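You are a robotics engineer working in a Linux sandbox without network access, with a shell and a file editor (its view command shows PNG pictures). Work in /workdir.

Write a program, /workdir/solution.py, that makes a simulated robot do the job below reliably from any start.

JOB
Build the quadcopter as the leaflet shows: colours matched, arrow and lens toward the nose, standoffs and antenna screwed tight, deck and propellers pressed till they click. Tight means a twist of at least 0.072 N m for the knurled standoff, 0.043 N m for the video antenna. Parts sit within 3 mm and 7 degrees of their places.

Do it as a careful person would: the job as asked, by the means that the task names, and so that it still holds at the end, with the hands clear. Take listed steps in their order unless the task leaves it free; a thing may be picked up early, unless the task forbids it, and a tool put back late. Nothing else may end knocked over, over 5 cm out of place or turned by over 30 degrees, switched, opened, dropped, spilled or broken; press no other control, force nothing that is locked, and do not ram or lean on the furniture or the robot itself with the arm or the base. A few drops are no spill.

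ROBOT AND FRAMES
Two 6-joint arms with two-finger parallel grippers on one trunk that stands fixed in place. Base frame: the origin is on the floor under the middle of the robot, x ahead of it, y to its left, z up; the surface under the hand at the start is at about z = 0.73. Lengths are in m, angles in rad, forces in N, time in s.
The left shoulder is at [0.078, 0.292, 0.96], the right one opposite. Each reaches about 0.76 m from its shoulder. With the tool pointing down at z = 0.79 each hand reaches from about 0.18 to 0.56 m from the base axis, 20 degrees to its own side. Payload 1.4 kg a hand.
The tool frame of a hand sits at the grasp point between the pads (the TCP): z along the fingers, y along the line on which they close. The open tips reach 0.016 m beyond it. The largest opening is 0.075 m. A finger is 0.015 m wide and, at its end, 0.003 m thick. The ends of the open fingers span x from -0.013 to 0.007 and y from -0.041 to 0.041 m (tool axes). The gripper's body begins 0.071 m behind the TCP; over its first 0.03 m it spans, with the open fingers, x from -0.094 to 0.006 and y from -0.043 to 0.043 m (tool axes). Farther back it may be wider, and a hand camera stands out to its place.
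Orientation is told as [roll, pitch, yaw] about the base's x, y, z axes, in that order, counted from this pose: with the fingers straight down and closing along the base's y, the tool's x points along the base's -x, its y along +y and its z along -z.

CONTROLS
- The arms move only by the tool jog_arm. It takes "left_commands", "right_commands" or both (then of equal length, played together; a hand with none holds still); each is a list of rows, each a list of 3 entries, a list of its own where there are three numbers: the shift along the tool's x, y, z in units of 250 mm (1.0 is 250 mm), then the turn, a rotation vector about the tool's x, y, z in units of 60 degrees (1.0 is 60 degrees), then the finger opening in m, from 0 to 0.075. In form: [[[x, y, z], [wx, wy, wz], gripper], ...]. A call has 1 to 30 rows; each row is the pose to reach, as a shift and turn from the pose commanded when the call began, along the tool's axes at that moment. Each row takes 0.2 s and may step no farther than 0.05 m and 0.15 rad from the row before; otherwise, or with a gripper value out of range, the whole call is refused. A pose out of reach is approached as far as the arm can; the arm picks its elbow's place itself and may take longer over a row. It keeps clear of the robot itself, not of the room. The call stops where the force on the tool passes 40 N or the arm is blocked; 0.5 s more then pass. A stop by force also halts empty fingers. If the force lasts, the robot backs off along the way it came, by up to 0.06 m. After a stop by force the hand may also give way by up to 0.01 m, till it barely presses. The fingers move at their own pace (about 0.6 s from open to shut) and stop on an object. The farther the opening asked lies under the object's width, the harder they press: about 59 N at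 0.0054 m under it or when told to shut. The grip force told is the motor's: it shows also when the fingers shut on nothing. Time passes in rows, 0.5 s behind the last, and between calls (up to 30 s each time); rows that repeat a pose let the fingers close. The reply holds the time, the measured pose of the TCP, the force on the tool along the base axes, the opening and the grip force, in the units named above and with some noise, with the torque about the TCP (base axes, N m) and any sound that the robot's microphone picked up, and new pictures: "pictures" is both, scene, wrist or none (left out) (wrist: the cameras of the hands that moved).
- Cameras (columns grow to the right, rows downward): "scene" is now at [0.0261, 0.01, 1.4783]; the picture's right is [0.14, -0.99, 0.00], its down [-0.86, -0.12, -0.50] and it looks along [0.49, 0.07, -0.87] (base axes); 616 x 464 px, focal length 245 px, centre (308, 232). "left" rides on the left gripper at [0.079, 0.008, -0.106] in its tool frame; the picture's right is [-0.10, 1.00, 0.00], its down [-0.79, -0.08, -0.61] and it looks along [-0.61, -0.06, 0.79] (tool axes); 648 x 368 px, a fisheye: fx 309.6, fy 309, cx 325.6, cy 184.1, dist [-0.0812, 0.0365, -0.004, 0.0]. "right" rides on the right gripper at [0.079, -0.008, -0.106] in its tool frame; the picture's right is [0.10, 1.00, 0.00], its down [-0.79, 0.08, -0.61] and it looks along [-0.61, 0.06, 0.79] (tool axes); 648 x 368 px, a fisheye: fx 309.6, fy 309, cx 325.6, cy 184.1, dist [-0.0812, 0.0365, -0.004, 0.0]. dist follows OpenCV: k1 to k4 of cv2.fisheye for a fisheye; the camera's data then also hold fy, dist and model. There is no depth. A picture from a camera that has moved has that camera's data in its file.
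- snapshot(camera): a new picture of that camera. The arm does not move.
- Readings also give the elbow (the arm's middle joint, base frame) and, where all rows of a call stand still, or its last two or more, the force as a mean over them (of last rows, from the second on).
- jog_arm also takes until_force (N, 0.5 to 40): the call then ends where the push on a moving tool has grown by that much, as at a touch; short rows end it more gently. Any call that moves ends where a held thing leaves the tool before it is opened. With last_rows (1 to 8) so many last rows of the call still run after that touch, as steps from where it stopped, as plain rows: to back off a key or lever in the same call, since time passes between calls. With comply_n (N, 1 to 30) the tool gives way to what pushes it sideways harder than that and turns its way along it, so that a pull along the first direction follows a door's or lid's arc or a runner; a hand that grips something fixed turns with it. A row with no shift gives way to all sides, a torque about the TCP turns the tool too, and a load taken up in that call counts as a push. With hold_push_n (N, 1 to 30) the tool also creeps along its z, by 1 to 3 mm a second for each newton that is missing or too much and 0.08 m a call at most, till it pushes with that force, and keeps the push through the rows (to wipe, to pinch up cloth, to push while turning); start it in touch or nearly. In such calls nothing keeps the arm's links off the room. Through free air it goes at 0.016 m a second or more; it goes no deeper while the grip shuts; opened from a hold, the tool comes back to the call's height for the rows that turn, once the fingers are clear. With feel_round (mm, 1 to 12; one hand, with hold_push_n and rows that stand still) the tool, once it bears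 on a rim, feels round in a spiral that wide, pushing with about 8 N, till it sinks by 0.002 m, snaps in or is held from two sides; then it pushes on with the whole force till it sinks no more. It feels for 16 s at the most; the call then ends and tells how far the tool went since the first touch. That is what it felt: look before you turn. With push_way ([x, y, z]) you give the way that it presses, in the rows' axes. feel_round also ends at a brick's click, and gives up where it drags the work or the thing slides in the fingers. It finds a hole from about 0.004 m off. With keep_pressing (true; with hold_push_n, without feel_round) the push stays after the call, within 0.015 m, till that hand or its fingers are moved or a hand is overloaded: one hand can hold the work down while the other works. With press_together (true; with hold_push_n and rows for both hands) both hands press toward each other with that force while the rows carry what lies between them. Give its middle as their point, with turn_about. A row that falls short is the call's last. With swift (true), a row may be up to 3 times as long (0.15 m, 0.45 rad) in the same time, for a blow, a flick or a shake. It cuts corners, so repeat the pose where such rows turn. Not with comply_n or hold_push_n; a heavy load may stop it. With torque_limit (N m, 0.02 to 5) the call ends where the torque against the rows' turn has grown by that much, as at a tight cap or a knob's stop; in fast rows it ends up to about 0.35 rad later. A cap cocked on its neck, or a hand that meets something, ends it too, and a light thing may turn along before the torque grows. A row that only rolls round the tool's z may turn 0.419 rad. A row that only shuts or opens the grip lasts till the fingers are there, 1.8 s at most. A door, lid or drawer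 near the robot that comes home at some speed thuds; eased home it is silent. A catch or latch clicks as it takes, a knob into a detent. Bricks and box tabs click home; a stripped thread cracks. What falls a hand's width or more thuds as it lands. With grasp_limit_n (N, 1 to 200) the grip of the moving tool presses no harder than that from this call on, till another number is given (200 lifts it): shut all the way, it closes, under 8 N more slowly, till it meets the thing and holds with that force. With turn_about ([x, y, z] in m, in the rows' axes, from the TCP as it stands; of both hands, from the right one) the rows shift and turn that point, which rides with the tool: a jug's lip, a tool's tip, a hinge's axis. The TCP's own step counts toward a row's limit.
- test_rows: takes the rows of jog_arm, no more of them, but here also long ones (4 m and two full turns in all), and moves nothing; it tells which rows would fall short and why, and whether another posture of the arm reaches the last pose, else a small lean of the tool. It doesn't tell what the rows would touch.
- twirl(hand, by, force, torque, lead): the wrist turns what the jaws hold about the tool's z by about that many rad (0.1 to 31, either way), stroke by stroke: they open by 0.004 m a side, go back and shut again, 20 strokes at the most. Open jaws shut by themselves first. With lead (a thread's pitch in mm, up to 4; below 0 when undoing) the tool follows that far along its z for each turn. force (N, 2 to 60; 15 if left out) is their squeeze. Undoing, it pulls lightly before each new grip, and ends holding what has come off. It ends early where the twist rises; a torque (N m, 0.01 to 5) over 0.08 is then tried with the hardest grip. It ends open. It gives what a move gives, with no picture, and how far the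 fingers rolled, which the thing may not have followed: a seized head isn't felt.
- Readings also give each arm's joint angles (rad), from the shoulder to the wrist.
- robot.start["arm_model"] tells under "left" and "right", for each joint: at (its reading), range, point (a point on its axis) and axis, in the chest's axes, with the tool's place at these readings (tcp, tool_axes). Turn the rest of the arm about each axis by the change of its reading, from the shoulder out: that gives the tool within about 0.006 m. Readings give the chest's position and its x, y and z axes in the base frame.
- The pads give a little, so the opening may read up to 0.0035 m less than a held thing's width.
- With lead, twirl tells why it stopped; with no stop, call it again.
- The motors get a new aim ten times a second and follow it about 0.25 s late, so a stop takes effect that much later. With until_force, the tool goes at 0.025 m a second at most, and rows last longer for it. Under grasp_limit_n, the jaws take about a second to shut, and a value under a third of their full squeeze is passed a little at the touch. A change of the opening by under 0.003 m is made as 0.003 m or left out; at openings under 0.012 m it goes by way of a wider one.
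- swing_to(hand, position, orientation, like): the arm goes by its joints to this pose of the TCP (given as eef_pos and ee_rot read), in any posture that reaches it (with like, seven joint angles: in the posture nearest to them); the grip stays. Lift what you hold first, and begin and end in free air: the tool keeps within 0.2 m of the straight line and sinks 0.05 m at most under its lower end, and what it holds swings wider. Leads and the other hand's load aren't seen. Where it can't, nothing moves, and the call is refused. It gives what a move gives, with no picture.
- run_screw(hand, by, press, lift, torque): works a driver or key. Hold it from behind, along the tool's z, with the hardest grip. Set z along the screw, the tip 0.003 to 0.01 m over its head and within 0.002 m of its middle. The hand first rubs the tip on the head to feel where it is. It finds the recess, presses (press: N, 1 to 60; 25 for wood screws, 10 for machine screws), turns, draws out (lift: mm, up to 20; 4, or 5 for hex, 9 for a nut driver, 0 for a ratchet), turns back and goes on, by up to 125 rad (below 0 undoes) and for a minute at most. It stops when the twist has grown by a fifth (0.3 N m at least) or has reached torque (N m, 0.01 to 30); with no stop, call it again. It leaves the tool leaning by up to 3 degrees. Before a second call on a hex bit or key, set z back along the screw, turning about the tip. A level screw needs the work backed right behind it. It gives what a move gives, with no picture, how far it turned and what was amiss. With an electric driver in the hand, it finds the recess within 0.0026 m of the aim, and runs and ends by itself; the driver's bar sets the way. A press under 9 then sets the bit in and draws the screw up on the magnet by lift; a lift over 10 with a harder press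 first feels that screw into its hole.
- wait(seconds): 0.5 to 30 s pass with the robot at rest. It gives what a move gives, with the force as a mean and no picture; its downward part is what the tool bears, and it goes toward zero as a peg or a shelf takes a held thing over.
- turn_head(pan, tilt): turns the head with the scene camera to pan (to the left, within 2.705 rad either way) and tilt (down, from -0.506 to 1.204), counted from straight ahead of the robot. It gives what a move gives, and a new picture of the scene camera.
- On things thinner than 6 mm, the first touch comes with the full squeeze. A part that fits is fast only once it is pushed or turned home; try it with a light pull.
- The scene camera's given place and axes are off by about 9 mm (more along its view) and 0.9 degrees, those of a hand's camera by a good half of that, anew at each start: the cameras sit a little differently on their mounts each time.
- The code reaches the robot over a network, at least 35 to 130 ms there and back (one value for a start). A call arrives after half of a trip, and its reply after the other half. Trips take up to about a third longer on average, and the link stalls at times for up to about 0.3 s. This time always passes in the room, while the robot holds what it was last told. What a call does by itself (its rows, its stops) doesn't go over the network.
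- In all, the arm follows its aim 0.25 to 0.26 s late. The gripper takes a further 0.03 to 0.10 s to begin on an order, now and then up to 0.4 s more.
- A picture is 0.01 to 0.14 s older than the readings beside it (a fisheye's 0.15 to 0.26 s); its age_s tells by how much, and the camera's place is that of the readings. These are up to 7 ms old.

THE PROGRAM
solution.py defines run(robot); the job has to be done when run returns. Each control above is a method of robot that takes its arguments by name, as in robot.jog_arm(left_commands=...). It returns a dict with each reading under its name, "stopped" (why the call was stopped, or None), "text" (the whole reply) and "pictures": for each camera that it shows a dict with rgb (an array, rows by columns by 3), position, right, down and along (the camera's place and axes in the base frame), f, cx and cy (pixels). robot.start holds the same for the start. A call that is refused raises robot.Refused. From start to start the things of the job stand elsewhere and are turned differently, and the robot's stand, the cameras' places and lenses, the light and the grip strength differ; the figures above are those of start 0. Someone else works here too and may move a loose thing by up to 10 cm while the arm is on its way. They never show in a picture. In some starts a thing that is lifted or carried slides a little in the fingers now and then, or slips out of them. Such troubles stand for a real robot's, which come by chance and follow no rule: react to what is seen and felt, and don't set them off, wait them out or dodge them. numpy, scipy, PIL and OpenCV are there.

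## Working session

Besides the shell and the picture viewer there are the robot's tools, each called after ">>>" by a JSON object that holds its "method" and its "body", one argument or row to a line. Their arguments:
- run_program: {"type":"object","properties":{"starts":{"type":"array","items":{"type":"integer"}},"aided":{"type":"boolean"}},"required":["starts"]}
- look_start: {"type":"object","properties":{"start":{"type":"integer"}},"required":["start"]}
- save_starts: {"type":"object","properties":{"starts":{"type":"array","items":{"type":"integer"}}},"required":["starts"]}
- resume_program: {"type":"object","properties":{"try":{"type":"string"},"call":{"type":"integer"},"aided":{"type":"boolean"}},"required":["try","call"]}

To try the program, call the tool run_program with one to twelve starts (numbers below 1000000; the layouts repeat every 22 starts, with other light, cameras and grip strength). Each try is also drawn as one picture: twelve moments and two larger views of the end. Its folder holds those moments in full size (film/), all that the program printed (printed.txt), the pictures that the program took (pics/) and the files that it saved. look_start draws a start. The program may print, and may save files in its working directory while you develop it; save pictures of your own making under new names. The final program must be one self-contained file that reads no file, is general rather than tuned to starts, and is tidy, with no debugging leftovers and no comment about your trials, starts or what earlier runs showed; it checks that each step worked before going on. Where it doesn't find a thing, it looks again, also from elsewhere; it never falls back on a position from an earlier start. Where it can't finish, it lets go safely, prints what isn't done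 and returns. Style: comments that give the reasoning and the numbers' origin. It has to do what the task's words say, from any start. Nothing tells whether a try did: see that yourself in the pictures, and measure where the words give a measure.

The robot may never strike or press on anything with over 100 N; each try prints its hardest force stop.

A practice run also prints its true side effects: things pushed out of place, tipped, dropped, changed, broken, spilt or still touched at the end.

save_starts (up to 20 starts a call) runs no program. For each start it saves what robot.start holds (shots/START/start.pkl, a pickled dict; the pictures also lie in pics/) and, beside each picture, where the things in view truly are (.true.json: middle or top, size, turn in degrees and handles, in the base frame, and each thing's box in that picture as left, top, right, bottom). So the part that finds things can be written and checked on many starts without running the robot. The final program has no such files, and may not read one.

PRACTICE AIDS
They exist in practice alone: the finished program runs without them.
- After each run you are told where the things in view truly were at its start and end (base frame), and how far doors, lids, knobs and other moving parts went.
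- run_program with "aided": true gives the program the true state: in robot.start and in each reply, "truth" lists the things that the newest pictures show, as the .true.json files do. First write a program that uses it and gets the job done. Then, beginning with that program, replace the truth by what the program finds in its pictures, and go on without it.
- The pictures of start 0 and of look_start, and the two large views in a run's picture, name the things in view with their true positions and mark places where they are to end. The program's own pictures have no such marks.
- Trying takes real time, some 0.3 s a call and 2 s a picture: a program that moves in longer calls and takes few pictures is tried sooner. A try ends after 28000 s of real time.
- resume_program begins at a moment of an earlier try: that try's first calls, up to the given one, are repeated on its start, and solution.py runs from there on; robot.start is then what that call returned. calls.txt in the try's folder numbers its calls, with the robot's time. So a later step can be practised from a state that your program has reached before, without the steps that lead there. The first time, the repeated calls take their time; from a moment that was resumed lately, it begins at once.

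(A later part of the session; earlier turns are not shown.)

```bash
cd /workdir && cat src/m_handle.py
```

```text
# ---------------------------------------------------------------------------
# Picking things up and setting them down.
# ---------------------------------------------------------------------------

NUDGED = spread(4, 0, 0, 3)  # how far a touch may push a thing on the table


class Handler(Driver):
    def __init__(self, robot):
        super().__init__(robot)
        self.shunned = []  # grips that have failed: the thing, the hand and the tool's pose
        self.troubled = False
        self.sweeps = 0  # how often the whole table has been looked over again

    def planner(self, thing):
        return Planner(self.world, thing, [(hand, T) for other, hand, T in self.shunned if other is thing])

    def sight(self, thing, picture):
        """Makes sure that the thing lies about where it is believed to, and faces the way that it seemed to from afar."""
        quality = self.world.follow(thing, picture, NUDGED)
        if quality < SURE and thing.kind in ("flight controller", "nose camera", "receiver"):
            turns = self.world.turns_of(thing, thing.pose)
            quality = self.world.choose(thing, turns, spread(2, 0.5, 1, 5), [picture], 1.0, max(quality + 0.1, GOOD)) or quality
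        if not quality:
            thing.found = False
            raise Trouble("the " + thing.kind + " isn't where it was")
        if thing.kind == "standoff":
            self.world.tell_ends(thing, [picture])

    def grips_it(self, hand):
        return hand.width - 0.006 < hand.gap < hand.width + 0.003

    def slip(self, hand):
        """How a thing may slide between the pads: mostly downward, and turning the more the farther its weight hangs out."""
        thing, across, pad = hand.held, hand.pose[:3, 1], apply(hand.pose, PAD_MIDDLE)
        down, out = UP - across * across[2], norm((apply(thing.pose, centre_of_mass(thing.shape)) - pad)[:2])
        slides = np.outer(down, down) * 0.003 ** 2 + (np.eye(3) - np.outer(across, across)) * 0.001 ** 2
        turns = np.outer(across, across) * (min(2 + 0.4 * out / MM, 8) * DEG) ** 2
        A = lever(thing.pose[:3, 3] - pad)
        return A @ (block_diag(slides, turns) + spread(0.2, 0.2, 0.5, 0.5)) @ A.T

    def check_hold(self, hand, picture):
        """Makes sure that the thing is still in the fingers, and finds out whether it has slid or swung. It is often
        too dark there to be seen well, so it counts as unmoved unless another pose fits clearly better."""
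        thing, world = hand.held, self.world
        if not self.grips_it(hand):
            raise Trouble("the " + thing.kind + " has slipped out")
        if thing.kind.endswith("propeller"):  # it is held by its round hub
            thing.loosen(twice(thing.pose[:3, :3]) @ spread(0, 0, 0, 5) @ twice(thing.pose[:3, :3]).T)
        slip, pad = self.slip(hand), hand.pose @ pose(None, PAD_MIDDLE)
        quality = world.observe(thing, picture, slip, GOOD + 0.05).quality
        if quality < GOOD + 0.05:
            poses = [pad @ pose(rot_y(a * DEG)) @ inv(pad) @ thing.pose for a in (0, -20, 20, -40, 40, -65, 65)]
            if not world.choose(thing, poses, 4 * slip, [picture], 1.0, max(quality + 0.18, GOOD + 0.05)) and quality < 0.2:
                raise Trouble("the " + thing.kind + " isn't in the fingers as it was")

    def approach(self, thing, weigh):
        """Hovers over the thing as weigh(planner) plans to grip it, and returns that plan. A loose thing that has
        no good grip where it lies is first slid to a better place."""
        for _ in range(9):
            planner, planned = self.planner(thing), thing.pose
            slides = thing.kind != "antenna" and not any(other.built or other is self.world.frame for other in self.world.overlapping(thing))
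            plan = planner.slide() if slides and planner.at_rest().cost > 13 else Plan()
            plan = plan if np.isfinite(plan.cost) else weigh(planner)
            if not np.isfinite(plan.cost):
                raise Trouble("no grip fits the " + thing.kind)
            hand = plan.hand
            self.park(self.world.other(hand))
            hand.arm.opening = min(plan.width + 2 * SPARE, WIDEST)
            self.travel(hand, raised(thing.pose @ plan.grip, HOVER))
            self.sight(thing, self.look(hand))
            change = step_between(planned @ plan.grip, thing.pose @ plan.grip)
            if norm(change[:3]) < 0.005 and norm(change[3:]) < 8 * DEG:
                if plan.width:
                    return plan
                self.slide(hand, thing, plan.grip, plan.goal[:3, 3] - planned[:3, 3])
        raise Trouble("the " + thing.kind + " can't be got at")

    def slide(self, hand, thing, grip, by):
        T = thing.pose @ grip
        self.shunned.append((thing, hand, T))
        self.close_in(hand, raised(T, 0.008))
        self.descend(hand, raised(T, -0.001), 0.002)
        start = pose(T[:3, :3], hand.pose[:3, 3])
        self.lean_on(hand, 4)
        self.push_along(hand, straight(start, shifted(start, by), 0.005), 4)
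        thing.local = shifted(thing.pose, (hand.pose[:3, 3] - start[:3, 3]) * (1, 1, 0))
        thing.loosen(spread(4, 1, 1, 8))
        self.ease(hand)
        self.rise(hand, HOVER)
        self.sight(thing, self.look(hand))
        self.world.lay(thing)

    def grasp(self, thing, weigh):
        plan = self.approach(thing, weigh)
        hand, T = plan.hand, thing.pose @ plan.grip
        # What is too flat to be held above the table is held with the fingertips on it.
        flat = apply(T, SKIN[:, :3])[:, 2].min() < TABLE + 0.0013
        self.shunned.append((thing, hand, T))
        self.close_in(hand, raised(T, 0.008))
        if self.descend(hand, raised(T, -0.0015 * flat), 0.0015 + 0.001 * flat) > 0.003 + 0.0015 * flat:
            raise Trouble("a finger met something at the " + thing.kind)
        hand.width = plan.width
        self.set_fingers(hand, 0)
        if not self.grips_it(hand):
            self.set_fingers(hand, plan.width + 2 * SPARE)
            raise Trouble("the fingers missed the " + thing.kind)
        self.shunned.pop()
        # The pads have centred the thing and squared it.
        thing.attach(hand)
        contact = apply(plan.grip, PAD_MIDDLE)
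        R = swing(thing.local[:3, :3] @ plan.grip[:3, 1], np.array([0, 1.0, 0])) @ thing.local[:3, :3]
        thing.local = pose(R, apply(thing.local, contact) * (1, 0, 1) - R @ contact)
        thing.loosen(spread(0.8, 0.3, 1, 1.5))
        hand.held = thing
        return plan

    def pick(self, thing, weigh):
        plan = self.grasp(thing, weigh)
        self.rise(plan.hand, HOVER)
        if not self.grips_it(plan.hand):
            raise Trouble("the " + thing.kind + " has slipped out")
        return plan

    def let_go(self, hand, onto=None):
        """Opens the fingers a little and lifts them off."""
        thing, hand.held = hand.held, None
        thing.attach(onto)
        self.set_fingers(hand, hand.width + 2 * RELEASE + 0.002)
        self.rise(hand, HOVER)

    def set_down(self, hand, goal):
        thing = hand.held
        self.travel(hand, raised(goal, HOVER) @ inv(thing.local))
        self.check_hold(hand, self.look(hand))
        self.close_in(hand, raised(goal, 0.007) @ inv(thing.local))
        self.descend(hand, raised(goal, -0.002) @ inv(thing.local), 0.003)
        self.ease(hand)
        self.let_go(hand)
        thing.loosen(spread(1, 1.5, 2, 2))
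        self.world.lay(thing)
        self.sight(thing, self.look(hand))

    def put_aside(self, thing):
        plan = self.pick(thing, Planner.aside)
        self.set_down(plan.hand, plan.goal)

    def uncover(self, thing):
        for other in self.world.overlapping(thing):
            if other.kind not in FIXED and not other.built and other is not self.world.frame and self.world.bottom(other) > self.world.bottom(thing):
                self.put_aside(other)

    def fetch(self, thing, targets):
        """Takes the thing in a grip that suits one of the targets, setting it down on the way as needed."""
        self.uncover(thing)
        for _ in range(5):
            plan = self.pick(thing, lambda planner: planner.onto(targets))
            if plan.number is not None:
                return plan
            self.set_down(plan.hand, plan.goal)
        raise Trouble("no grip takes the " + thing.kind + " to its place")

    def recover(self):
        """After trouble: ends with both hands empty and above all things."""
        for hand in self.hands if self.troubled else []:
            thing = hand.held
            if thing and (thing.built or not self.grips_it(hand)):
                hand.held, thing.found = None, thing.built
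                thing.attach(thing.place[0] if thing.built else None)
            if not hand.held and not hand.arm.opening:
                self.set_fingers(hand, hand.gap + 2 * SPARE)
            if hand.pose[2, 3] < TABLE + 0.1:
                self.rise(hand, HOVER)
            if hand.held:
                self.lay_down(hand)
        self.troubled = False

    def lay_down(self, hand):
        """Sets down what the hand holds at a free spot, however it hangs."""
        thing = hand.held
        try:
            plan = self.planner(thing).from_hand(hand)
            if np.isfinite(plan.cost):
                self.set_down(hand, plan.goal)
        except Trouble:
            if hand.held:
                self.glide(hand, raised(hand.pose, TABLE - apply(thing.pose, thing.shape.corners)[:, 2].min()), 0.005, free=False, until_force=4)
        if hand.held:
            self.let_go(hand)
            thing.found = False

    def look_around(self, at):
        """Pictures of a place on the table, taken from 0.18 m over it in three different postures."""
        at, world = np.r_[at[:2], TABLE], self.world
        yaws = np.repeat(np.arange(24) * 15 * DEG, 5)
        turns = rot_z(yaws) @ rot_y(np.tile([0, 15, -15, -30, -45], 24) * DEG) @ DOWN
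        tools, ground = pose(turns, at - 0.18 * turns[:, :, 2]), world.ground()
        cramp = ground.cramp(tools, 0.04) + leaning(tools)
        costs = {hand: cramp + posture(world, ground, hand, tools, 0.04) for hand in self.hands}
        hand, pictures = min(costs, key=lambda hand: np.sort(costs[hand])[20]), []
        self.park(world.other(hand))
        hand.arm.opening, cost = 0.04, costs[hand]
        while len(pictures) < 3 and np.isfinite(cost.min()):
            self.travel(hand, tools[cost.argmin()])
            pictures.append(self.look(hand))
            cost = cost + 8 * np.maximum(1 - np.abs(wrap(yaws - yaws[cost.argmin()])) / (80 * DEG), 0)
        return pictures

    def look_everywhere(self, shift=0.0):
        for hand in self.hands:
            self.park(hand)
            hand.arm.opening = WIDEST
        pictures = [picture.develop() for picture in self.survey(shift)]
        self.review(pictures, Chart(pictures))

    def look_at(self, at):
        pictures = self.look_around(at)
        self.review(pictures, Chart(pictures, at[:2] - 0.22, at[:2] + 0.22))

    def review(self, pictures, chart):
        self.world.review(pictures, chart)
        self.present()

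    def find(self, thing):
        """Looks for a missing thing: where it last was, under things that don't lie flat, all over the table,
        and closely at the places that looked most like it."""
        world = self.world
        if not thing.found and thing.quality:
            self.look_at(thing.middle)
        for other in world.known(world.frame):
            if not thing.found and not thing.quality and world.propped(other):
                at = other.middle
                self.put_aside(other)
                self.look_at(at)
        if not thing.found:
            self.sweeps += 1
            self.look_everywhere(0.03 * (-1) ** (self.sweeps + 1))
        for at in thing.hints:
            if not thing.found:
                self.look_at(at)
        if not thing.found:
            raise Trouble("the " + thing.kind + " is nowhere to be seen")
```

```bash
cd /workdir && cat src/k_plan.py src/h_ground.py
```

```text
# ---------------------------------------------------------------------------
# Plans: which hand and grip, where to set a thing down in between, where to build.
# ---------------------------------------------------------------------------

HOVER = 0.045  # a hand looks from this far above where it is to go
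RELEASE = 0.0016  # between a finger and the thing that it lets go


def leaning(poses):
    """The cost of a hand's lean, and of one finger standing lower than the other."""
    lean, roll = np.arccos(np.clip(-poses[..., 2, 2], -1, 1)), np.arcsin(np.minimum(np.abs(poses[..., 2, 1]), 1))
    cost = (np.maximum(lean - 10 * DEG, 0) / (30 * DEG)) ** 2 + (roll / (16 * DEG)) ** 2
    return np.where((lean < 64 * DEG) & (roll < 40 * DEG), cost, np.inf)


def posture(world, ground, hand, tools, gaps):
    """The cost of the arm's posture at each tool pose and above it, with the other arm parked."""
    q, other, gaps = hand.joints_for(tools), world.other(hand).arm, np.broadcast_to(gaps, len(tools))
    cost = strain(hand, q, gaps)
    i = np.flatnonzero(np.isfinite(cost))
    balls = hand.arm.balls(q[i])
    cost[i] = np.maximum(cost[i], strain(hand, hand.joints_for(raised(tools[i], HOVER)), gaps[i]))
    cost[i[ground.bars(balls) | (between_arms(balls, other.balls(other.parked)) < 0.01)]] = np.inf
    return cost


def best_few(costs, count):
    i = np.argsort(costs)[:count]
    return i[np.isfinite(costs[i])]


def footprint():
    """Points all over the frame with its arms on, and where the fingers will hold these."""
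    arms = [(r, w) for r in range(45, 141, 12) for w in (-8, 8)] + [(MOTOR, 15), (MOTOR, -15), (58, 18), (58, -18)]
    body = [(x, y) for x in (-18, 0, 18) for y in range(-88, 80, 11)] + [(x, y) for x in (-36, 36) for y in (-24, -8, 8, 24)]
    flat = np.vstack([body] + [np.array(arms) @ rot_z(a)[:2, :2].T for a in DIAGONALS])
    return np.c_[flat, np.zeros(len(flat))] * MM


FOOTPRINT = footprint()


def rooms(world, sites, things):
    """How far the quadcopter, built at each site, stays from each of the things."""
    cells = None
    for thing in things:
        ground = Ground(thing.pieces(), (0.1, -0.5), (0.7, 0.5))
        if cells is None:
            cells = ground.cells(FOOTPRINT @ sites[:, :3, :3].transpose(0, 2, 1) + sites[:, None, :3, 3])
        yield ground.room()[cells].min(axis=1) if ground.top.any() else np.ones(len(sites))


def choose_sites(world):
    """Poses for the frame and their costs: clear of what is fixed, with few things to be put aside, with the
    screws where a hand can turn them upright (0.47 m from its shoulder) and the motors in reach and over the table.
    The things to be screwed lie on the right and the propellers on the left."""
    x, y, yaw = (v.ravel() for v in np.meshgrid(np.arange(0.29, 0.495, 0.01), np.arange(-0.3, 0.305, 0.01), np.arange(36) * 10 * DEG))
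    sites = np.concatenate([world.frame.pose[None], pose(rot_z(yaw), np.c_[x, y, TABLE + 0 * x])])
    cost = np.r_[0, np.full(len(x), 1.0)]
    screws, motors = CORNERS + [(0, -79)], [(MOTOR * np.cos(a), MOTOR * np.sin(a)) for a in DIAGONALS]
    for points, far, scale in ((screws, 0.42, 0.025), (motors, 0.5, 0.05)):
        at = (sites[:, :2, :2] @ np.transpose(points) * MM).transpose(0, 2, 1) + sites[:, None, :2, 3]
        reach = distances(at, np.array([hand.arm.base[:2] for hand in world.hands]))
        awkward = (np.maximum(reach - far, 0) / scale) ** 2 + (np.maximum(0.3 - reach, 0) / 0.04) ** 2
        cost += (awkward + ((1, 0) if points is screws else (0, 1))).min(axis=2).max(axis=1)
    cost += (np.maximum(world.table[0] - SHAPES["table"].high[0] + 0.03 - at[..., 0].min(axis=1), 0) / 0.005) ** 2
    cost += (np.maximum(SHELF[0] + 0.125 - at[..., 0].min(axis=1), 0) / 0.012) ** 2
    keep = np.r_[0, np.flatnonzero(cost < 16)]
    sites, cost, things = sites[keep], cost[keep], world.known(world.frame)
    for thing, room in zip(things, rooms(world, sites, things)):
        if thing.kind in FIXED + ("antenna",):
            cost += np.where(room < 0.006, np.inf, 3 * np.maximum(1 - room / (0.08 if thing is world.leaflet else 0.03), 0) ** 2)
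        else:
            cost += np.clip((0.03 - room) / 0.018, 0, 1) ** 2 * 1.5
    chosen = [0]
    for i in best_few(cost, 3000):
        if len(chosen) < 12 and all(abs(wrap(yaw_of(sites[i]) - yaw_of(sites[k]))) > 15 * DEG for k in chosen[1:]):
            chosen.append(i)
    return sites[chosen], cost[chosen]


class Plan:
    def __init__(self, cost=np.inf, hand=None, grip=None, width=None, goal=None, number=None):
        """goal: where this grip takes the thing; number: which of the targets that is, or None for a stop on the way."""
        self.cost, self.hand, self.grip, self.width, self.goal, self.number = cost, hand, grip, width, goal, number


class Planner:
    """Weighs all the grips on one thing."""

    def __init__(self, world, thing, shunned=()):
        """shunned: (hand, tool pose) that have failed."""
        self.world, self.thing, self.shunned = world, thing, shunned
        self.grips, self.widths, self.costs = grips(thing.kind)
        self.ground = world.ground(thing)

    @cached_property
    def starts(self):
        """Each hand's costs of the grips on the thing where it lies."""
        own = self.costs + self.alone(self.thing.pose)
        return {hand: self.reach(hand, self.thing.pose[None], own, SPARE)[0] for hand in self.world.hands}

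    def alone(self, T):
        """The costs that the thing's own shape and its tilt give the grips."""
        tools, middle = T @ self.grips, apply(T, self.thing.shape.middle)[:2]
        cost = leaning(tools)
        i = np.flatnonzero(np.isfinite(cost))
        cost[i] += 0.3 * Ground([(self.thing.shape, T)], middle - 0.15, middle + 0.15).cramp(tools[i], self.widths[i] + 2 * SPARE)
        return cost

    def posture(self, hand, tools, gaps):
        cost = np.concatenate([posture(self.world, self.ground, hand, tools[k:k + 4000], gaps[k:k + 4000]) for k in range(0, len(tools) + 1, 4000)])
        for failed, T in self.shunned:
            if failed is hand:
                near = (np.linalg.norm(tools[:, :3, 3] - T[:3, 3], axis=1) < 0.04) * (tools[:, :3, :3] * T[:3, :3]).sum(axis=(1, 2))
                cost += 2 * np.exp((near - 3) / 0.15)
        return cost

    def reach(self, hand, poses, costs, spare, within=np.inf):
        """The costs, with those of taking each grip on the thing at each of the poses. The best postures have their
        room checked first, and no more once they can't come within so much of the best."""
        i = np.flatnonzero(np.isfinite(costs))
        tools, gaps = (poses[:, None] @ self.grips[i]).reshape(-1, 4, 4), np.tile(self.widths[i], len(poses)) + 2 * spare
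        rough = np.tile(costs[i], len(poses)) + self.posture(hand, tools, gaps)
        order, full = best_few(rough, 15000), np.full(len(rough), np.inf)
        for k in range(0, len(order), 500):
            j = order[k:k + 500]
            if full.min() + within < rough[j[0]]:
                break
            full[j] = rough[j] + self.ground.cramp(tools[j], gaps[j])
        result = np.full((len(poses), len(costs)), np.inf)
        result[:, i] = full.reshape(len(poses), len(i))
        return result

    def sampled(self, poses, costs, spare):
        """Each hand's costs at the poses, for a sample of the better grips only."""
        few = {hand: np.where(np.isin(np.arange(len(some)), best_few(some, 800)[::8]), some, np.inf) for hand, some in costs.items()}
        return {hand: self.reach(hand, poses, some, spare) for hand, some in few.items()}

    def best(self, costs, goals, numbers):
        """The cheapest plan, from each hand's costs by goal and grip."""
        hand = min(costs, key=lambda hand: costs[hand].min())
        k, g = np.unravel_index(costs[hand].argmin(), costs[hand].shape)
        return Plan(costs[hand][k, g], hand, self.grips[g], self.widths[g], goals[k], numbers[k])

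    def spots(self):
        """Free places on the table, away from where the quadcopter is built."""
        ground, room = self.ground, self.thing.shape.radius
        free = ground.room()[::10, ::10]
        at = np.dstack(np.meshgrid(*[ground.low[k] + np.arange(free.shape[k]) * 0.01 for k in (0, 1)], indexing="ij"))
        free = np.minimum(free, (SHAPES["table"].high[:2] - np.abs(at - self.world.table[:2])).min(axis=2) - 0.01)
        if self.world.site is not None:
            site = apply(self.world.site, FOOTPRINT)[:, :2]
            free = np.minimum(free, distances(at, site).min(axis=2) - 0.01)
        reach = np.array([np.abs(np.linalg.norm(at - hand.arm.base[:2], axis=2) - 0.37) for hand in self.world.hands])
        cost = np.where(free > room + 0.008, np.maximum(room + 0.05 - free, 0) / 0.02 + (reach.min(axis=0) / 0.1) ** 2
                        + (np.maximum(SHELF[0] + 0.19 - at[..., 0], 0) / 0.05) ** 2 + reach.max(axis=0) / 0.15 + np.linalg.norm(at - self.thing.middle[:2], axis=2), np.inf)
        spots = []
        while len(spots) < 7 and np.isfinite(cost.min()):
            spots.append(at.reshape(-1, 2)[cost.argmin()])
            cost[np.linalg.norm(at - spots[-1], axis=2) < 0.07] = np.inf
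        return spots

    def by_way_of(self, R, ends):
        """The best plan to set the thing down so turned. ends: each hand's costs of the grips at the targets."""
        rest = resting(self.thing.shape, R)
        stops = np.array([pose(rot_z(k * np.pi / 6), (*spot, TABLE)) @ rest for spot in self.spots() for k in range(12)])
        if not len(stops):
            return Plan()
        own = self.alone(stops[0])
        # Where no grip leads on to a target, a stop that is more upright and nearer is still a step ahead.
        onward = np.full(len(stops), 25 + 10 * np.arccos(np.clip(R[2, 2], -1, 1))) if ends else np.zeros(len(stops))
        for costs in self.sampled(stops, {hand: costs + own for hand, costs in ends.items()}, SPARE).values():
            onward = np.minimum(onward, costs.min(axis=1))
        there = self.sampled(stops, {hand: costs + own for hand, costs in self.starts.items()}, RELEASE)
        return self.best({hand: costs + onward[:, None] + 3 for hand, costs in there.items()}, stops, [None] * len(stops))

    def rests(self):
        """The ways in which the thing can lie, each as near to its present turn as its symmetry allows."""
        return [max(R @ spins(self.thing.kind), key=lambda R: R[2] @ self.thing.pose[2, :3]) for R in rests(self.thing.kind)]

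    def aside(self):
        """A plan to put the thing out of the way as it lies."""
        return self.by_way_of(max(self.rests(), key=lambda R: R[2] @ self.thing.pose[2, :3]), {})

    def from_hand(self, hand):
        """A plan to set down what the hand already holds, in any way that it can lie."""
        self.grips, self.widths, self.costs = inv(self.thing.local)[None], np.array([hand.width]), np.zeros(1)
        self.starts = {hand: self.costs}
        plan = min((self.by_way_of(R, {}) for R in self.rests()), key=lambda plan: plan.cost)
        return plan if np.isfinite(plan.cost) else self.by_way_of(self.thing.pose[:3, :3], {})

    def onto(self, targets, extra=0):
        """A plan to take the thing to one of the targets, or a step toward it."""
        own = self.alone(targets[0])
        if self.thing.kind in SCREWED:
            own[:-24] = np.inf
        extra, numbers = np.reshape(extra, (-1, 1)), range(len(targets))
        plan = self.best({hand: self.reach(hand, targets, start + own, RELEASE, 0) + extra for hand, start in self.starts.items()}, targets, numbers)
        if plan.cost > 12:
            ends = {hand: (self.reach(hand, targets, self.costs + own, RELEASE, 1) + extra).min(axis=0) for hand in self.starts}
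            for k, R in enumerate(self.rests()):
                if k == 1:  # from here on, a grip that sets the thing upright somewhere is good enough
                    righting = self.costs + self.alone(raised(resting(self.thing.shape, rests(self.thing.kind)[0]), TABLE)) + 8
                    ends = {hand: np.minimum(costs, righting) for hand, costs in ends.items()}
                if R[2, 2] > min(self.thing.pose[2, 2], 0.9) - 0.3 and plan.cost > 12 + 12 * (k > 0):
                    plan = min(plan, self.by_way_of(R, ends), key=lambda plan: plan.cost)
        return plan

    def at_rest(self):
        """A plan to grip the thing and leave it where it is."""
        return self.best({hand: costs[None] for hand, costs in self.starts.items()}, [self.thing.pose], [0])

    def ways_out(self):
        """Straight ways on which the thing can slide, and the costs of gripping it at their ends."""
        thing, table = self.thing, self.world.table[:2]
        ways = np.vstack([rot_z(np.arange(16) * np.pi / 8)[:, :, 0] * length for length in (0.025, 0.05, 0.08, 0.12)])
        outline = apply(thing.pose, thing.shape.points[thing.shape.rank < 150 / len(thing.shape.rank)])
        swept = outline + ways[:, None, None] * np.linspace(0.1, 1.1, 21)[:, None, None]
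        blocked = (self.ground.top[self.ground.cells(swept)] * 1e-4 + TABLE > swept[..., 2] + 0.0015).mean(axis=(1, 2)) > 0.002
        ends = thing.middle[:2] + ways[:, :2]
        inside = (SHAPES["table"].high[:2] - np.abs(ends - table)).min(axis=1)
        # Where there is no grip yet, nearer to the hands' best reach and farther from the edge is still a step ahead.
        reach = np.abs(distances(ends, np.array([hand.arm.base[:2] for hand in self.world.hands])) - 0.37).min(axis=1)
        cost = 12 + reach / 0.01 + np.maximum(0.1 - inside, 0) / 0.005
        own = self.costs + self.alone(thing.pose)
        for costs in self.sampled(shifted(thing.pose, ways), dict.fromkeys(self.world.hands, own), SPARE).values():
            cost = np.minimum(cost, costs.min(axis=1) + reach / 0.05)
        return ways, np.where(blocked | (inside < 0.02), np.inf, cost)

    def slide(self):
        """A plan to slide the thing with the fingertips pressed on its top. They reach farther than any grip does,
        as the hand can lie over on its side, and they need little room."""
        shape, T = self.thing.shape, self.thing.pose
        weight, gap = apply(T, centre_of_mass(shape)), 2 * SPARE
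        own = Ground([(shape, T)], weight[:2] - 0.2, weight[:2] + 0.2)
        cells = np.argwhere(cv2.erode(own.top, disc(2.5)) > np.maximum(cv2.dilate(own.top, disc(2.5)), 30) - 30)
        cells = cells[np.argsort(np.arange(len(cells)) * 0.618034 % 1)[:40]]
        spots = np.c_[own.low + cells * MM, TABLE + own.top[tuple(cells.T)] * 1e-4]
        turns = np.array([rot_z(a * np.pi / 8) @ rot_y(-lean * DEG) @ rot_z(b * np.pi / 4) @ DOWN
                          for lean in (10, 25, 37, 46, 52, 56) for a in range(16) for b in range(8)])
        skin = (SKIN[:, :3] + np.outer(SKIN[:, 3], (0, gap / 2, 0))) @ turns.transpose(0, 2, 1)
        lowest = skin[..., 2:] < skin[:, SKIN[:, 4] < 0.012, 2:].min(axis=1, keepdims=True) + 0.001
        tips = (skin * lowest).sum(axis=1) / lowest.sum(axis=1)
        tools = pose(turns, spots[:, None] - tips).reshape(-1, 4, 4)
        awkward = np.add.outer(np.linalg.norm((spots - weight)[:, :2], axis=1) / 0.012, 4 * (1 + turns[:, 2, 2])).ravel()
        ways, onward = self.ways_out()
        # The table's friction leans the push by about 30 degrees; the thing tips if that line ends outside it.
        feet = spots[:, None] + unit(ways) * 0.6 * (spots[:, None, 2:] - TABLE)
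        onward = onward + np.maximum(0.005 - cv2.distanceTransform((own.top > 0).astype(np.uint8), cv2.DIST_L2, 3)[own.cells(feet)] * MM, 0) / 0.001
        plan = Plan()
        for hand in self.world.hands:
            cost = awkward + self.posture(hand, tools, np.full(len(tools), gap))
            i = best_few(cost, 3000)
            i = i[own.passes(skin[i % len(turns)][:, SKIN[:, 4] > 0.012] + tools[i, None, :3, 3], 0 * SKIN[SKIN[:, 4] > 0.012, 4]) > 0]
            cost = cost[i] + self.ground.cramp(tools[i], gap)
            for k, first in list(zip(i[best_few(cost, 150)], np.sort(cost)))[::3]:
                ends = shifted(tools[k], ways)
                total = (first + onward[k // len(turns)] + posture(self.world, self.ground, hand, ends, gap) / 2
                         + np.maximum(self.ground.cramp(ends, gap), self.ground.cramp(shifted(tools[k], ways / 2), gap)))
                if total.min() < plan.cost:
                    plan = Plan(total.min(), hand, inv(T) @ tools[k], 0.0, shifted(T, ways[total.argmin()]))
        return plan


# ---------------------------------------------------------------------------
# Room for the hands. The table is a map of heights, so a hand that clears it at
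# the bottom of its way also clears it all the way straight down and up.
# ---------------------------------------------------------------------------

def hand_skin():
    """Points on the hand with the side of their finger (or 0) and their distance from the tips, sparser with that."""
    body = [box(-94, 7, -44, 44, -101, -61, ""), rod(-44, 0, 30, -140, -101, ""), box(0, 70, -12, 12, -123, -107, ""),
            turned(box(-16, 16, -25, 25, -16, 16, ""), rot_y(-38 * DEG), (84, 0, -113))]
    random, found = np.random.default_rng(0), []
    for side, solids in ((1, finger_solids(1)), (-1, finger_solids(-1)), (0, body)):
        shape = Shape([(points, "finger") for points, _ in solids])
        faces = np.vstack([points[ConvexHull(points).simplices] for points, _ in solids]) * MM
        points = np.vstack([shape.corners, shape.points, *(random.dirichlet(np.ones(3), 60) @ faces)])
        while len(points):
            away = norm(points[0] - (0, 0, 0.016))
            found.append((*points[0], side, away))
            points = points[np.linalg.norm(points - points[0], axis=1) > 0.0017 + 0.11 * away]
    return np.array(found)


SKIN = hand_skin()
CLEARANCES = np.array([0.8, 1.6, 2.6, 4, 6, 9, 13, 18, 24]) * MM
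CRAMPED = np.array([np.inf, 7, 3.5, 1.6, 0.7, 0.25, 0])  # the cost of passing only so many of these clearances


def disc(radius):
    x = np.arange(-int(radius), int(radius) + 1)
    return (np.hypot(x, x[:, None]) <= radius).astype(np.uint8)


class Ground:
    """Heights over the table in tenths of a mm, on cells of 1 mm."""

    def __init__(self, pieces, low, high):
        self.low = np.array(low, float)
        self.top = np.zeros(np.rint((high - self.low) / MM).astype(int), np.uint16)
        self.wide = None
        for shape, T in pieces:
            corners = apply(T, shape.corners)[:, :2]
            a, b = self.cells(corners.min(axis=0)), np.add(self.cells(corners.max(axis=0)), 1)
            x, y = np.meshgrid(*[self.low[k] + np.arange(a[k], b[k]) * MM for k in (0, 1)], indexing="ij")
            self.fill((slice(a[0], b[0]), slice(a[1], b[1])), heights(shape, T, x, y)[0])

    def cells(self, points):
        return tuple(np.clip(((points[..., k] - float(self.low[k])) * 1000 + 0.5).astype(np.int32), 0, self.top.shape[k] - 1) for k in (0, 1))

    def fill(self, where, z):
        self.top[where] = np.maximum(self.top[where], (z - TABLE) * 1e4)

    def wall_in(self, table):
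        """A wall may stand 15 mm from the table's right edge, and other furniture a little beyond its left one."""
        half = SHAPES["table"].high[1]
        self.fill(np.s_[:, :self.cells(table - half - 0.012)[1]], 2.0)
        self.fill(np.s_[:, self.cells(table + half + 0.13)[1]:], TABLE + 0.15)

    def widen(self):
        """The map widened by each clearance, and raised by a part of it."""
        layers, top, done = [], self.top, 0
        for r in CLEARANCES / MM:
            top = cv2.dilate(self.top, disc(r + 0.3)) if r < 5 else cv2.dilate(top, disc(r - done))
            layers.append(top + (top > 0) * np.uint16(4 * r))
            done = r
        self.wide = np.array(layers).ravel()
        self.widest = cv2.dilate(self.top, np.ones((2 * int(BALLS[0] / MM) + 13,) * 2, np.uint8))

    def passes(self, points, away):
        """How many clearances each set of points passes. Points far from the fingertips, whose place is
        less sure, begin at a wider one."""
        if self.wide is None:
            self.widen()
        i, j = self.cells(points)
        index = i * self.top.shape[1] + j + (np.digitize(away, (0.022, 0.045, 0.075)) * self.top.size).astype(np.int32)
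        z = (points[..., 2] - TABLE) * 1e4
        passed, left = np.zeros(len(points), int), np.arange(len(points))
        for k in range(len(CRAMPED) - 1, 0, -1):
            clear = (self.wide.take(index[left] + (k - 1) * self.top.size) <= z[left]).all(axis=1)
            passed[left[clear]], left = k, left[~clear]
        return passed

    def cramp(self, poses, gaps):
        """The cost of the hand's lack of room at each pose."""
        cost = np.zeros(len(poses))
        for k in range(0, len(poses), 500):
            T, gap = poses[k:k + 500].astype(np.float32), np.broadcast_to(gaps, len(poses))[k:k + 500]
            points = np.c_[SKIN[:, :3], np.ones(len(SKIN)), SKIN[:, 3]].astype(np.float32) @ np.concatenate(
                [T[:, :3].transpose(0, 2, 1), (T[:, :3, 1] * gap[:, None] / 2)[:, None].astype(np.float32)], axis=1)
            points[..., 2] -= 0.03 * np.maximum(SKIN[:, 4] - 0.01, 0)
            lowest = points[..., 2].min(axis=1) - TABLE
            cost[k:k + 500] = np.inf
            above = np.flatnonzero(lowest > 0)
            cost[k + above] = CRAMPED[self.passes(points[above], SKIN[:, 4])] + 0.8 * np.exp(-lowest[above] / 0.0015)
        return cost

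    def bars(self, balls):
        """Whether the links and motors of each arm come too near."""
        if self.wide is None:
            self.widen()
        return (self.widest[self.cells(balls[..., 4:12, :])] > (balls[..., 4:12, 2] - BALLS[0] - TABLE) * 1e4).any(axis=-1)

    def room(self):
        """From each cell to the nearest that isn't bare."""
        return cv2.distanceTransform((self.top == 0).astype(np.uint8), cv2.DIST_L2, 3) * MM


def joint_bounds(q):
    """The elbow is kept from straightening and folding, and the fourth joint from where it sticks."""
    low, high = JOINT_LOW + 0 * q, JOINT_HIGH + 0 * q
    low[..., 2], high[..., 2], high[..., 3] = 0.42, 2.54, np.clip(1.34 + 0.3 * (q[..., 2] - 0.8), 1.34, 1.46)
    return low, high


def strain(hand, q, gap, spare=0.04):
    """The costs of postures near the joints' ends or the robot's body, infinite where they leave less than spare (rad)."""
    low, high = joint_bounds(q)
    margin = np.minimum(q - low, high - q) - spare
    cost, i = np.full(len(q), np.inf), np.flatnonzero(margin.min(axis=1) > 0)
    apart = hand.arm.clearance(q[i], np.broadcast_to(gap, len(q))[i]) - 0.008 - spare / 10 - hand.arm.wary
    cost[i] = 1.5 * (np.maximum(1 - margin[i] / 0.25, 0) ** 2).sum(axis=1) + np.where(apart < 0, np.inf, 1.5 * np.maximum(1 - apart / 0.03, 0) ** 2)
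    return cost


def between_arms(balls, others):
    """The room between two arms."""
    return (distances(balls[..., 7:, :], others[..., 4:, :]) - BALLS[7:, None] - BALLS[4:]).min(axis=(-1, -2))
```

```bash
cd /workdir && cat src/n_build.py
```

```text
# ---------------------------------------------------------------------------
# Building, in the leaflet's order.
# ---------------------------------------------------------------------------

STEPS = ["red arm", "blue arm", "clamp plate", "standoff", "power board", "flight controller", "receiver", "nose camera",
         "antenna", "deck", "battery", "red propeller", "blue propeller"]
PRESSED = ("deck", "red propeller", "blue propeller")
# How far these stand above their places till they are pressed or screwed home (mm).
PROUD = {"deck": 1.2, "red propeller": 1.2, "blue propeller": 1.2, "standoff": 3, "antenna": 2}
# For what is screwed: the turn that takes it home (rad; threads of 4 and 3 turns), and the grip (N), the push (N) and
# the twist (N m) of the last stroke. These twists are 1.4 times what the task asks.
THREADS = {"standoff": (25.5, FULL, 10, 0.1), "antenna": (19.6, 28, 6, 0.06)}
LIGHT = 12  # a grip (N) that slips on a screw that is home, before the frame turns along
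# Where a hole may truly be, around where it is seen. The arm lands 0.7 mm off its aim, by chance.
SPOTS = np.stack(np.meshgrid(*[np.arange(-4, 4.1, 0.25) * MM] * 2), axis=-1).reshape(-1, 2)
LANDING = np.exp(-(distances(SPOTS, SPOTS) / 0.0013) ** 2)


class Builder(Handler):
    task = None  # the thing that is being built in

    def set_up(self):
        self.world.take_stock(self.survey())
        self.present()

    def build(self):
        """Does step after step. After trouble it looks again and goes on from how things are. Tells what is left undone."""
        for number, kind in enumerate(STEPS):
            for _ in range(6 + 5 * KINDS[kind]):
                if not all(thing.fast for thing in self.world.all(kind)):
                    self.attempt(self.advance, kind)
            if not all(thing.fast for thing in self.world.all(kind)):
                return STEPS[number:]
        return []

    def attempt(self, step, *arguments):
        try:
            self.recover()
            step(*arguments)
        except Exception as trouble:  # also a refused call; whatever it is, the hands must end safe
            print("Trying again:", trouble)
            self.troubled = True
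            return False
        for hand in self.hands:
            hand.arm.wary = 0.0
        return True

    def insist(self, step):
        return any(self.attempt(step) for _ in range(3))

    def advance(self, kind):
        """Puts one thing of that kind in its place and makes it fast."""
        world = self.world
        self.find(world.frame)
        if world.site is None or norm(step_between(world.frame.pose, world.site) * np.repeat([1, 0.1], 3)) > 0.02:
            self.place_frame()
        if self.task is None or self.task.fast:
            self.task = min((thing for thing in world.all(kind) if not thing.fast), key=lambda thing: (not thing.found, norm(thing.middle - world.frame.middle)))
        thing = self.task
        self.find(thing)
        if not thing.built:
            self.install(thing)
        if not thing.fast:
            (self.screw if kind in SCREWED else self.press_again)(thing)

    def make_room(self, site):
        world = self.world
        loose = [thing for thing in world.known(world.frame) if thing.kind not in FIXED and not thing.built]
        for thing, room in zip(loose, list(rooms(world, site[None], loose))):
            if room[0] < 0.011:
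                self.uncover(thing)
                self.put_aside(thing)

    def place_frame(self):
        """Moves the frame to where it is best built on, unless something is on it already, and clears the table around it."""
        world = self.world
        sites, costs = choose_sites(world)
        stays = costs[0] <= costs.min() + 1 or world.load(world.frame)
        number = None if stays else self.planner(world.frame).onto(sites[1:], costs[1:]).number
        world.site = site = sites[0] if stays else sites[1 + (np.argmin(costs[1:]) if number is None else number)]
        try:
            self.make_room(site)
            if not stays:
                self.set_down(self.fetch(world.frame, site[None]).hand, site)
        finally:
            world.site = None
        world.site = world.frame.pose

    def seats(self, kind):
        """The free places for that kind: what bears each, and the pose on that."""
        bearer, places, _ = SEATS[kind]
        taken = [thing.middle for thing in self.world.all(kind) if thing.built]
        return [(body, place @ pose(R)) for body in self.world.all(bearer) for place in places for R in spins(kind)
                if all(norm(apply(body.pose @ place, SHAPES[kind].middle) - at) > 0.02 for at in taken)]

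    def inspect(self, hand, bearer):
        """Looks at the thing in the hand and at what is to bear it. From over the deck or a motor, little of the frame is seen."""
        picture = self.look(hand)
        if hand.held:
            self.check_hold(hand, picture)
        self.sight(self.world.frame if bearer.kind == "clamp plate" else bearer, picture)
        if bearer.kind == "clamp plate":
            self.world.observe(bearer, picture, spread(0.3, 0, 0, 1.5))
        return picture

    def thread(self, hand, bearer, place):
        """Gets the held thing onto its pins or into its socket: lowers it lightly, and if it doesn't sink home,
        lifts it and tries where the hole is likeliest to be after all the tries so far."""
        thing, lead = hand.held, SEATS[hand.held.kind][2] * MM

        def over(height, aside=(0, 0)):
            return shifted(bearer.pose @ place, (*aside, height)) @ inv(thing.local)

        self.travel(hand, over(lead + 0.022))
        self.inspect(hand, bearer)
        off = np.linalg.norm(SPOTS, axis=1)
        odds, drift = np.exp(-(off / 0.001) ** 2) + 0.05 * np.exp(-(off / 0.0028) ** 2), np.zeros(2)
        for hop in range(12):
            aim = SPOTS[np.argmax(LANDING @ odds)]
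            if hop:
                self.glide(hand, raised(hand.pose, lead + 0.008 - self.offset(thing, bearer, place)[2]), 0.008, free=False)
            if hop % 3 == 2:
                self.inspect(hand, bearer)
            self.close_in(hand, over(lead + 0.005, aim - drift))
            self.glide(hand, over(lead - 0.005, aim - drift), 0.003, free=False)
            landed = self.offset(thing, bearer, place)
            if landed[2] < lead - 0.0013 and self.lower(hand, bearer, place):
                return
            drift += 0.4 * (landed[:2] - aim)
            odds = odds * (1 - 0.85 * np.exp(-(distances(SPOTS, landed[None, :2])[:, 0] / 0.0009) ** 2))
        raise Trouble("the " + thing.kind + " doesn't go on")

    def offset(self, thing, bearer, place):
        return thing.pose[:3, 3] - (bearer.pose @ place)[:3, 3]

    def lower(self, hand, bearer, place):
        """Lowers the held thing for as long as it follows, the more boldly the farther it is in. Tells whether it got home."""
        thing = hand.held
        lead, rest = SEATS[thing.kind][2] * MM, PROUD.get(thing.kind, 0) * MM
        home = min(rest + 0.003, lead - 0.002)
        for _ in range(4):
            x, y, before = self.offset(thing, bearer, place)
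            aim = shifted(bearer.pose @ place, (x / 2, y / 2, max(2.5 * before - 1.5 * lead - 0.005, rest - 0.004)))
            self.glide(hand, aim @ inv(thing.local), 0.004, free=False)
            height = self.offset(thing, bearer, place)[2]
            if height < rest + 0.002 or height > before - 0.0015:
                break
        if home < height < lead - 0.004:
            self.lean_on(hand, 9)
            self.ease(hand)
        return self.offset(thing, bearer, place)[2] < home

    def press(self, hand):
        """Tells whether the held thing clicks; deck and propellers do at 12 to 18 N."""
        q, clicked = hand.q, False
        for force in (11, 19, 27, 33):
            reply = self.lean_on(hand, force, q)
            clicked = any(word in str(reply.get("heard")) for word in ("snap", "click"))
            if clicked or reply["short"] or norm(hand.pose[:3, 3] - hand.pose_at(q)[:3, 3]) > 0.009:
                break
        self.play({hand: np.linspace(hand.arm.aim, q, 4)[1:]}, 1)
        return clicked

    def press_again(self, thing):
        """A thing that sits right but hasn't clicked gets one more push. If that is silent too, it had clicked on the way down."""
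        hand = self.grasp(thing, Planner.at_rest).hand
        if not self.press(hand):
            print("No click was heard at the " + thing.kind)
        self.let_go(hand, thing.place[0])
        self.enter(thing, True)

    def on_screw(self, thing, yaws):
        """The tool's poses, with these headings, for turning the thing."""
        bearer, place = thing.place
        return pose(rot_z(yaws) @ DOWN, apply(bearer.pose @ place, (0, 0, SCREWED[thing.kind] * MM)) + 0.0165 * UP)

    def best_stroke(self, thing, gap):
        """The hand for a screw, and the heading at the start and the length of its longest clockwise stroke."""
        yaws, ground, strokes = np.arange(72) * -5 * DEG, self.world.ground(thing), []
        tools = self.on_screw(thing, yaws)
        cramp = np.minimum(ground.cramp(tools, gap), 8)
        for hand in self.hands:
            parked = norm(hand.q - hand.arm.parked) < 0.1
            cost = np.minimum(posture(self.world, ground, hand, tools, gap) + cramp + 0.7 * parked, 1e6)
            strokes += [(cost[np.arange(i, i + n + 1) % 72].sum() - 10 * n, hand, yaws[i], n * 5 * DEG) for i in range(72) for n in range(4, 43)]
        cost, *stroke = min(strokes, key=lambda stroke: stroke[0])
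        if cost > 1e5:
            raise Trouble("no hand can turn the " + thing.kind)
        return stroke

    def screw(self, thing):
        """Turns the thing home in strokes with a light grip, then tightens it with a firm one. Only the rise of the twist tells
        that it is tight; without that, more strokes follow."""
        needed, squeeze, push, twist = THREADS[thing.kind]
        bearer, hand_width = thing.place[0], PINCHES[thing.kind][0][2] * MM
        gap = hand_width + 2 * SPARE + 0.002
        hand, first, longest = self.best_stroke(thing, gap)
        hand.width, hand.arm.opening = hand_width, gap
        self.park(self.world.other(hand))
        self.travel(hand, raised(self.on_screw(thing, first), 0.03))
        self.inspect(hand, bearer)
        self.close_in(hand, self.on_screw(thing, first))
        for stroke in range(int(needed / longest) + 12):
            left = needed - thing.turned
            last = left < 0.01
            by = min(0.6, longest) if last else left / np.ceil(left / longest)
            if stroke % 2 or last:
                self.inspect(hand, bearer)
            if norm((hand.pose - self.on_screw(thing, first))[:3, 3]) > 0.0015:
                self.glide(hand, self.on_screw(thing, first), 0.004)
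            self.set_fingers(hand, 0, squeeze if last else LIGHT)
            if not self.grips_it(hand):
                thing.built = thing.found = False
                raise Trouble("the " + thing.kind + " isn't on its thread")
            reply = self.twist(hand, thing, by, push, torque_limit=twist) if last else self.twist(hand, thing, by, 4)
            tight = last and (reply["stopped"] or hand.arm.torque[2] > twist + 0.03)
            thing.turned += -longest if last else by
            self.ease(hand)
            self.set_fingers(hand, gap)
            bearer.loosen(spread(1, 0, 0, 3 if last else 1))
            if tight:
                self.enter(thing, True)
                self.rise(hand, HOVER)
                return
            heading = first - (first - yaw_of(hand.pose @ pose(DOWN)) + 0.5) % (2 * np.pi) + 0.5
            self.move({hand: hand.joints_for(self.on_screw(thing, np.linspace(heading, first, int(abs(first - heading) / 0.13) + 2)[1:]))})
        raise Trouble("the " + thing.kind + " doesn't get tight")

    def twist(self, hand, thing, by, force, **options):
        """Clockwise about the screw's axis, which the pads have centred."""
        axis = apply(inv(hand.pose), self.on_screw(thing, 0.0)[:3, 3]) * (1, 0, 1)
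        about, turns = pose(None, apply(hand.pose, axis)), np.linspace(0, -by, int(by / (0.06 if options else 0.13)) + 2)[1:]
        poses = about @ pose(rot_z(turns)) @ inv(about) @ hand.pose
        if options:  # the push mustn't count as twist
            self.lean_on(hand, force)
        return self.push_along(hand, poses, force, **options)

    def install(self, thing):
        seats = self.seats(thing.kind)
        plan = self.fetch(thing, np.array([bearer.pose @ place for bearer, place in seats]))
        hand, thing.place, thing.turned = plan.hand, seats[plan.number], 0.0
        self.thread(hand, *thing.place)
        clicked = thing.kind in PRESSED and self.press(hand)
        self.let_go(hand, thing.place[0])
        if clicked:
            self.enter(thing, True)
            return
        thing.loosen(spread(1, 1, 1.5, 1.5))
        picture = self.inspect(hand, thing.place[0])
        self.sight(thing, picture)
        if not self.sits(thing, *thing.place):
            raise Trouble("the " + thing.kind + " doesn't sit right")
        self.enter(thing, thing.kind not in PROUD)
        self.world.observe(thing, picture)

    def sits(self, thing, bearer, place):
        """Whether the thing is seen in that place. One picture tells heights only to about 2 mm."""
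        middle = pose(None, thing.shape.middle)
        seat = raised(bearer.pose @ place, PROUD.get(thing.kind, 0) * MM)
        miss = step_between(thing.pose @ middle, seat @ middle)
        free = thing.kind in SCREWED or thing.kind.endswith("propeller")  # to turn about its z
        turn = angle_between(thing.pose[:3, 2], seat[:3, 2]) if free else norm(miss[3:])
        return norm(miss[:3] * (1, 1, 0.65)) < 0.0035 and turn < 6.5 * DEG

    def enter(self, thing, fast):
        """Takes the thing as built in."""
        bearer, place = thing.place
        spin = yaw_of(inv(bearer.pose @ place) @ thing.pose) * thing.kind.endswith("propeller")
        thing.put(bearer, raised(bearer.pose @ place @ pose(rot_z(spin)), (not fast) * PROUD.get(thing.kind, 0) * MM), spread(0.3, 0.2, 0.3, 1.5))
        thing.found, thing.built, thing.fast = True, True, fast

    def review(self, pictures, chart):
        """A thing that has left the fingers over its place may have dropped into it."""
        super().review(pictures, chart)
        thing = self.task
        if thing and thing.place and not thing.built:
            bearer, place = thing.place
            if not thing.found:
                thing.found = bool(self.world.choose(thing, [bearer.pose @ place], spread(1.5, 3, 3, 3), pictures))
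                self.present()
            if thing.found and self.sits(thing, bearer, place):
                self.enter(thing, thing.kind not in PROUD)

    def confirm(self):
        """A last look from three sides at the things that lie loose in their places. One that is gone counts as not built in."""
        world = self.world
        pictures = self.look_around(world.frame.middle)
        if not sum(world.follow(world.frame, picture, NUDGED) for picture in pictures):
            world.frame.found = False
            self.find(world.frame)
            raise Trouble("the quadcopter has moved")
        for thing in world.all("receiver") + world.all("nose camera") + world.all("battery"):
            views = world.views(thing, pictures)
            if len(views) > 1 and not sum(world.follow(thing, picture, STILL) for picture in views):
                thing.found = thing.built = thing.fast = False
        self.present()

    def withdraw(self):
        for hand in self.hands:
            self.park(hand)


def run(robot):
    builder = Builder(robot)
    undone = builder.build() if builder.insist(builder.set_up) else STEPS
    if not undone and builder.insist(builder.confirm):
        undone = builder.build()
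    builder.insist(builder.withdraw)
    print("Not done: " + ", ".join(undone) if undone else "The quadcopter is built.")
```

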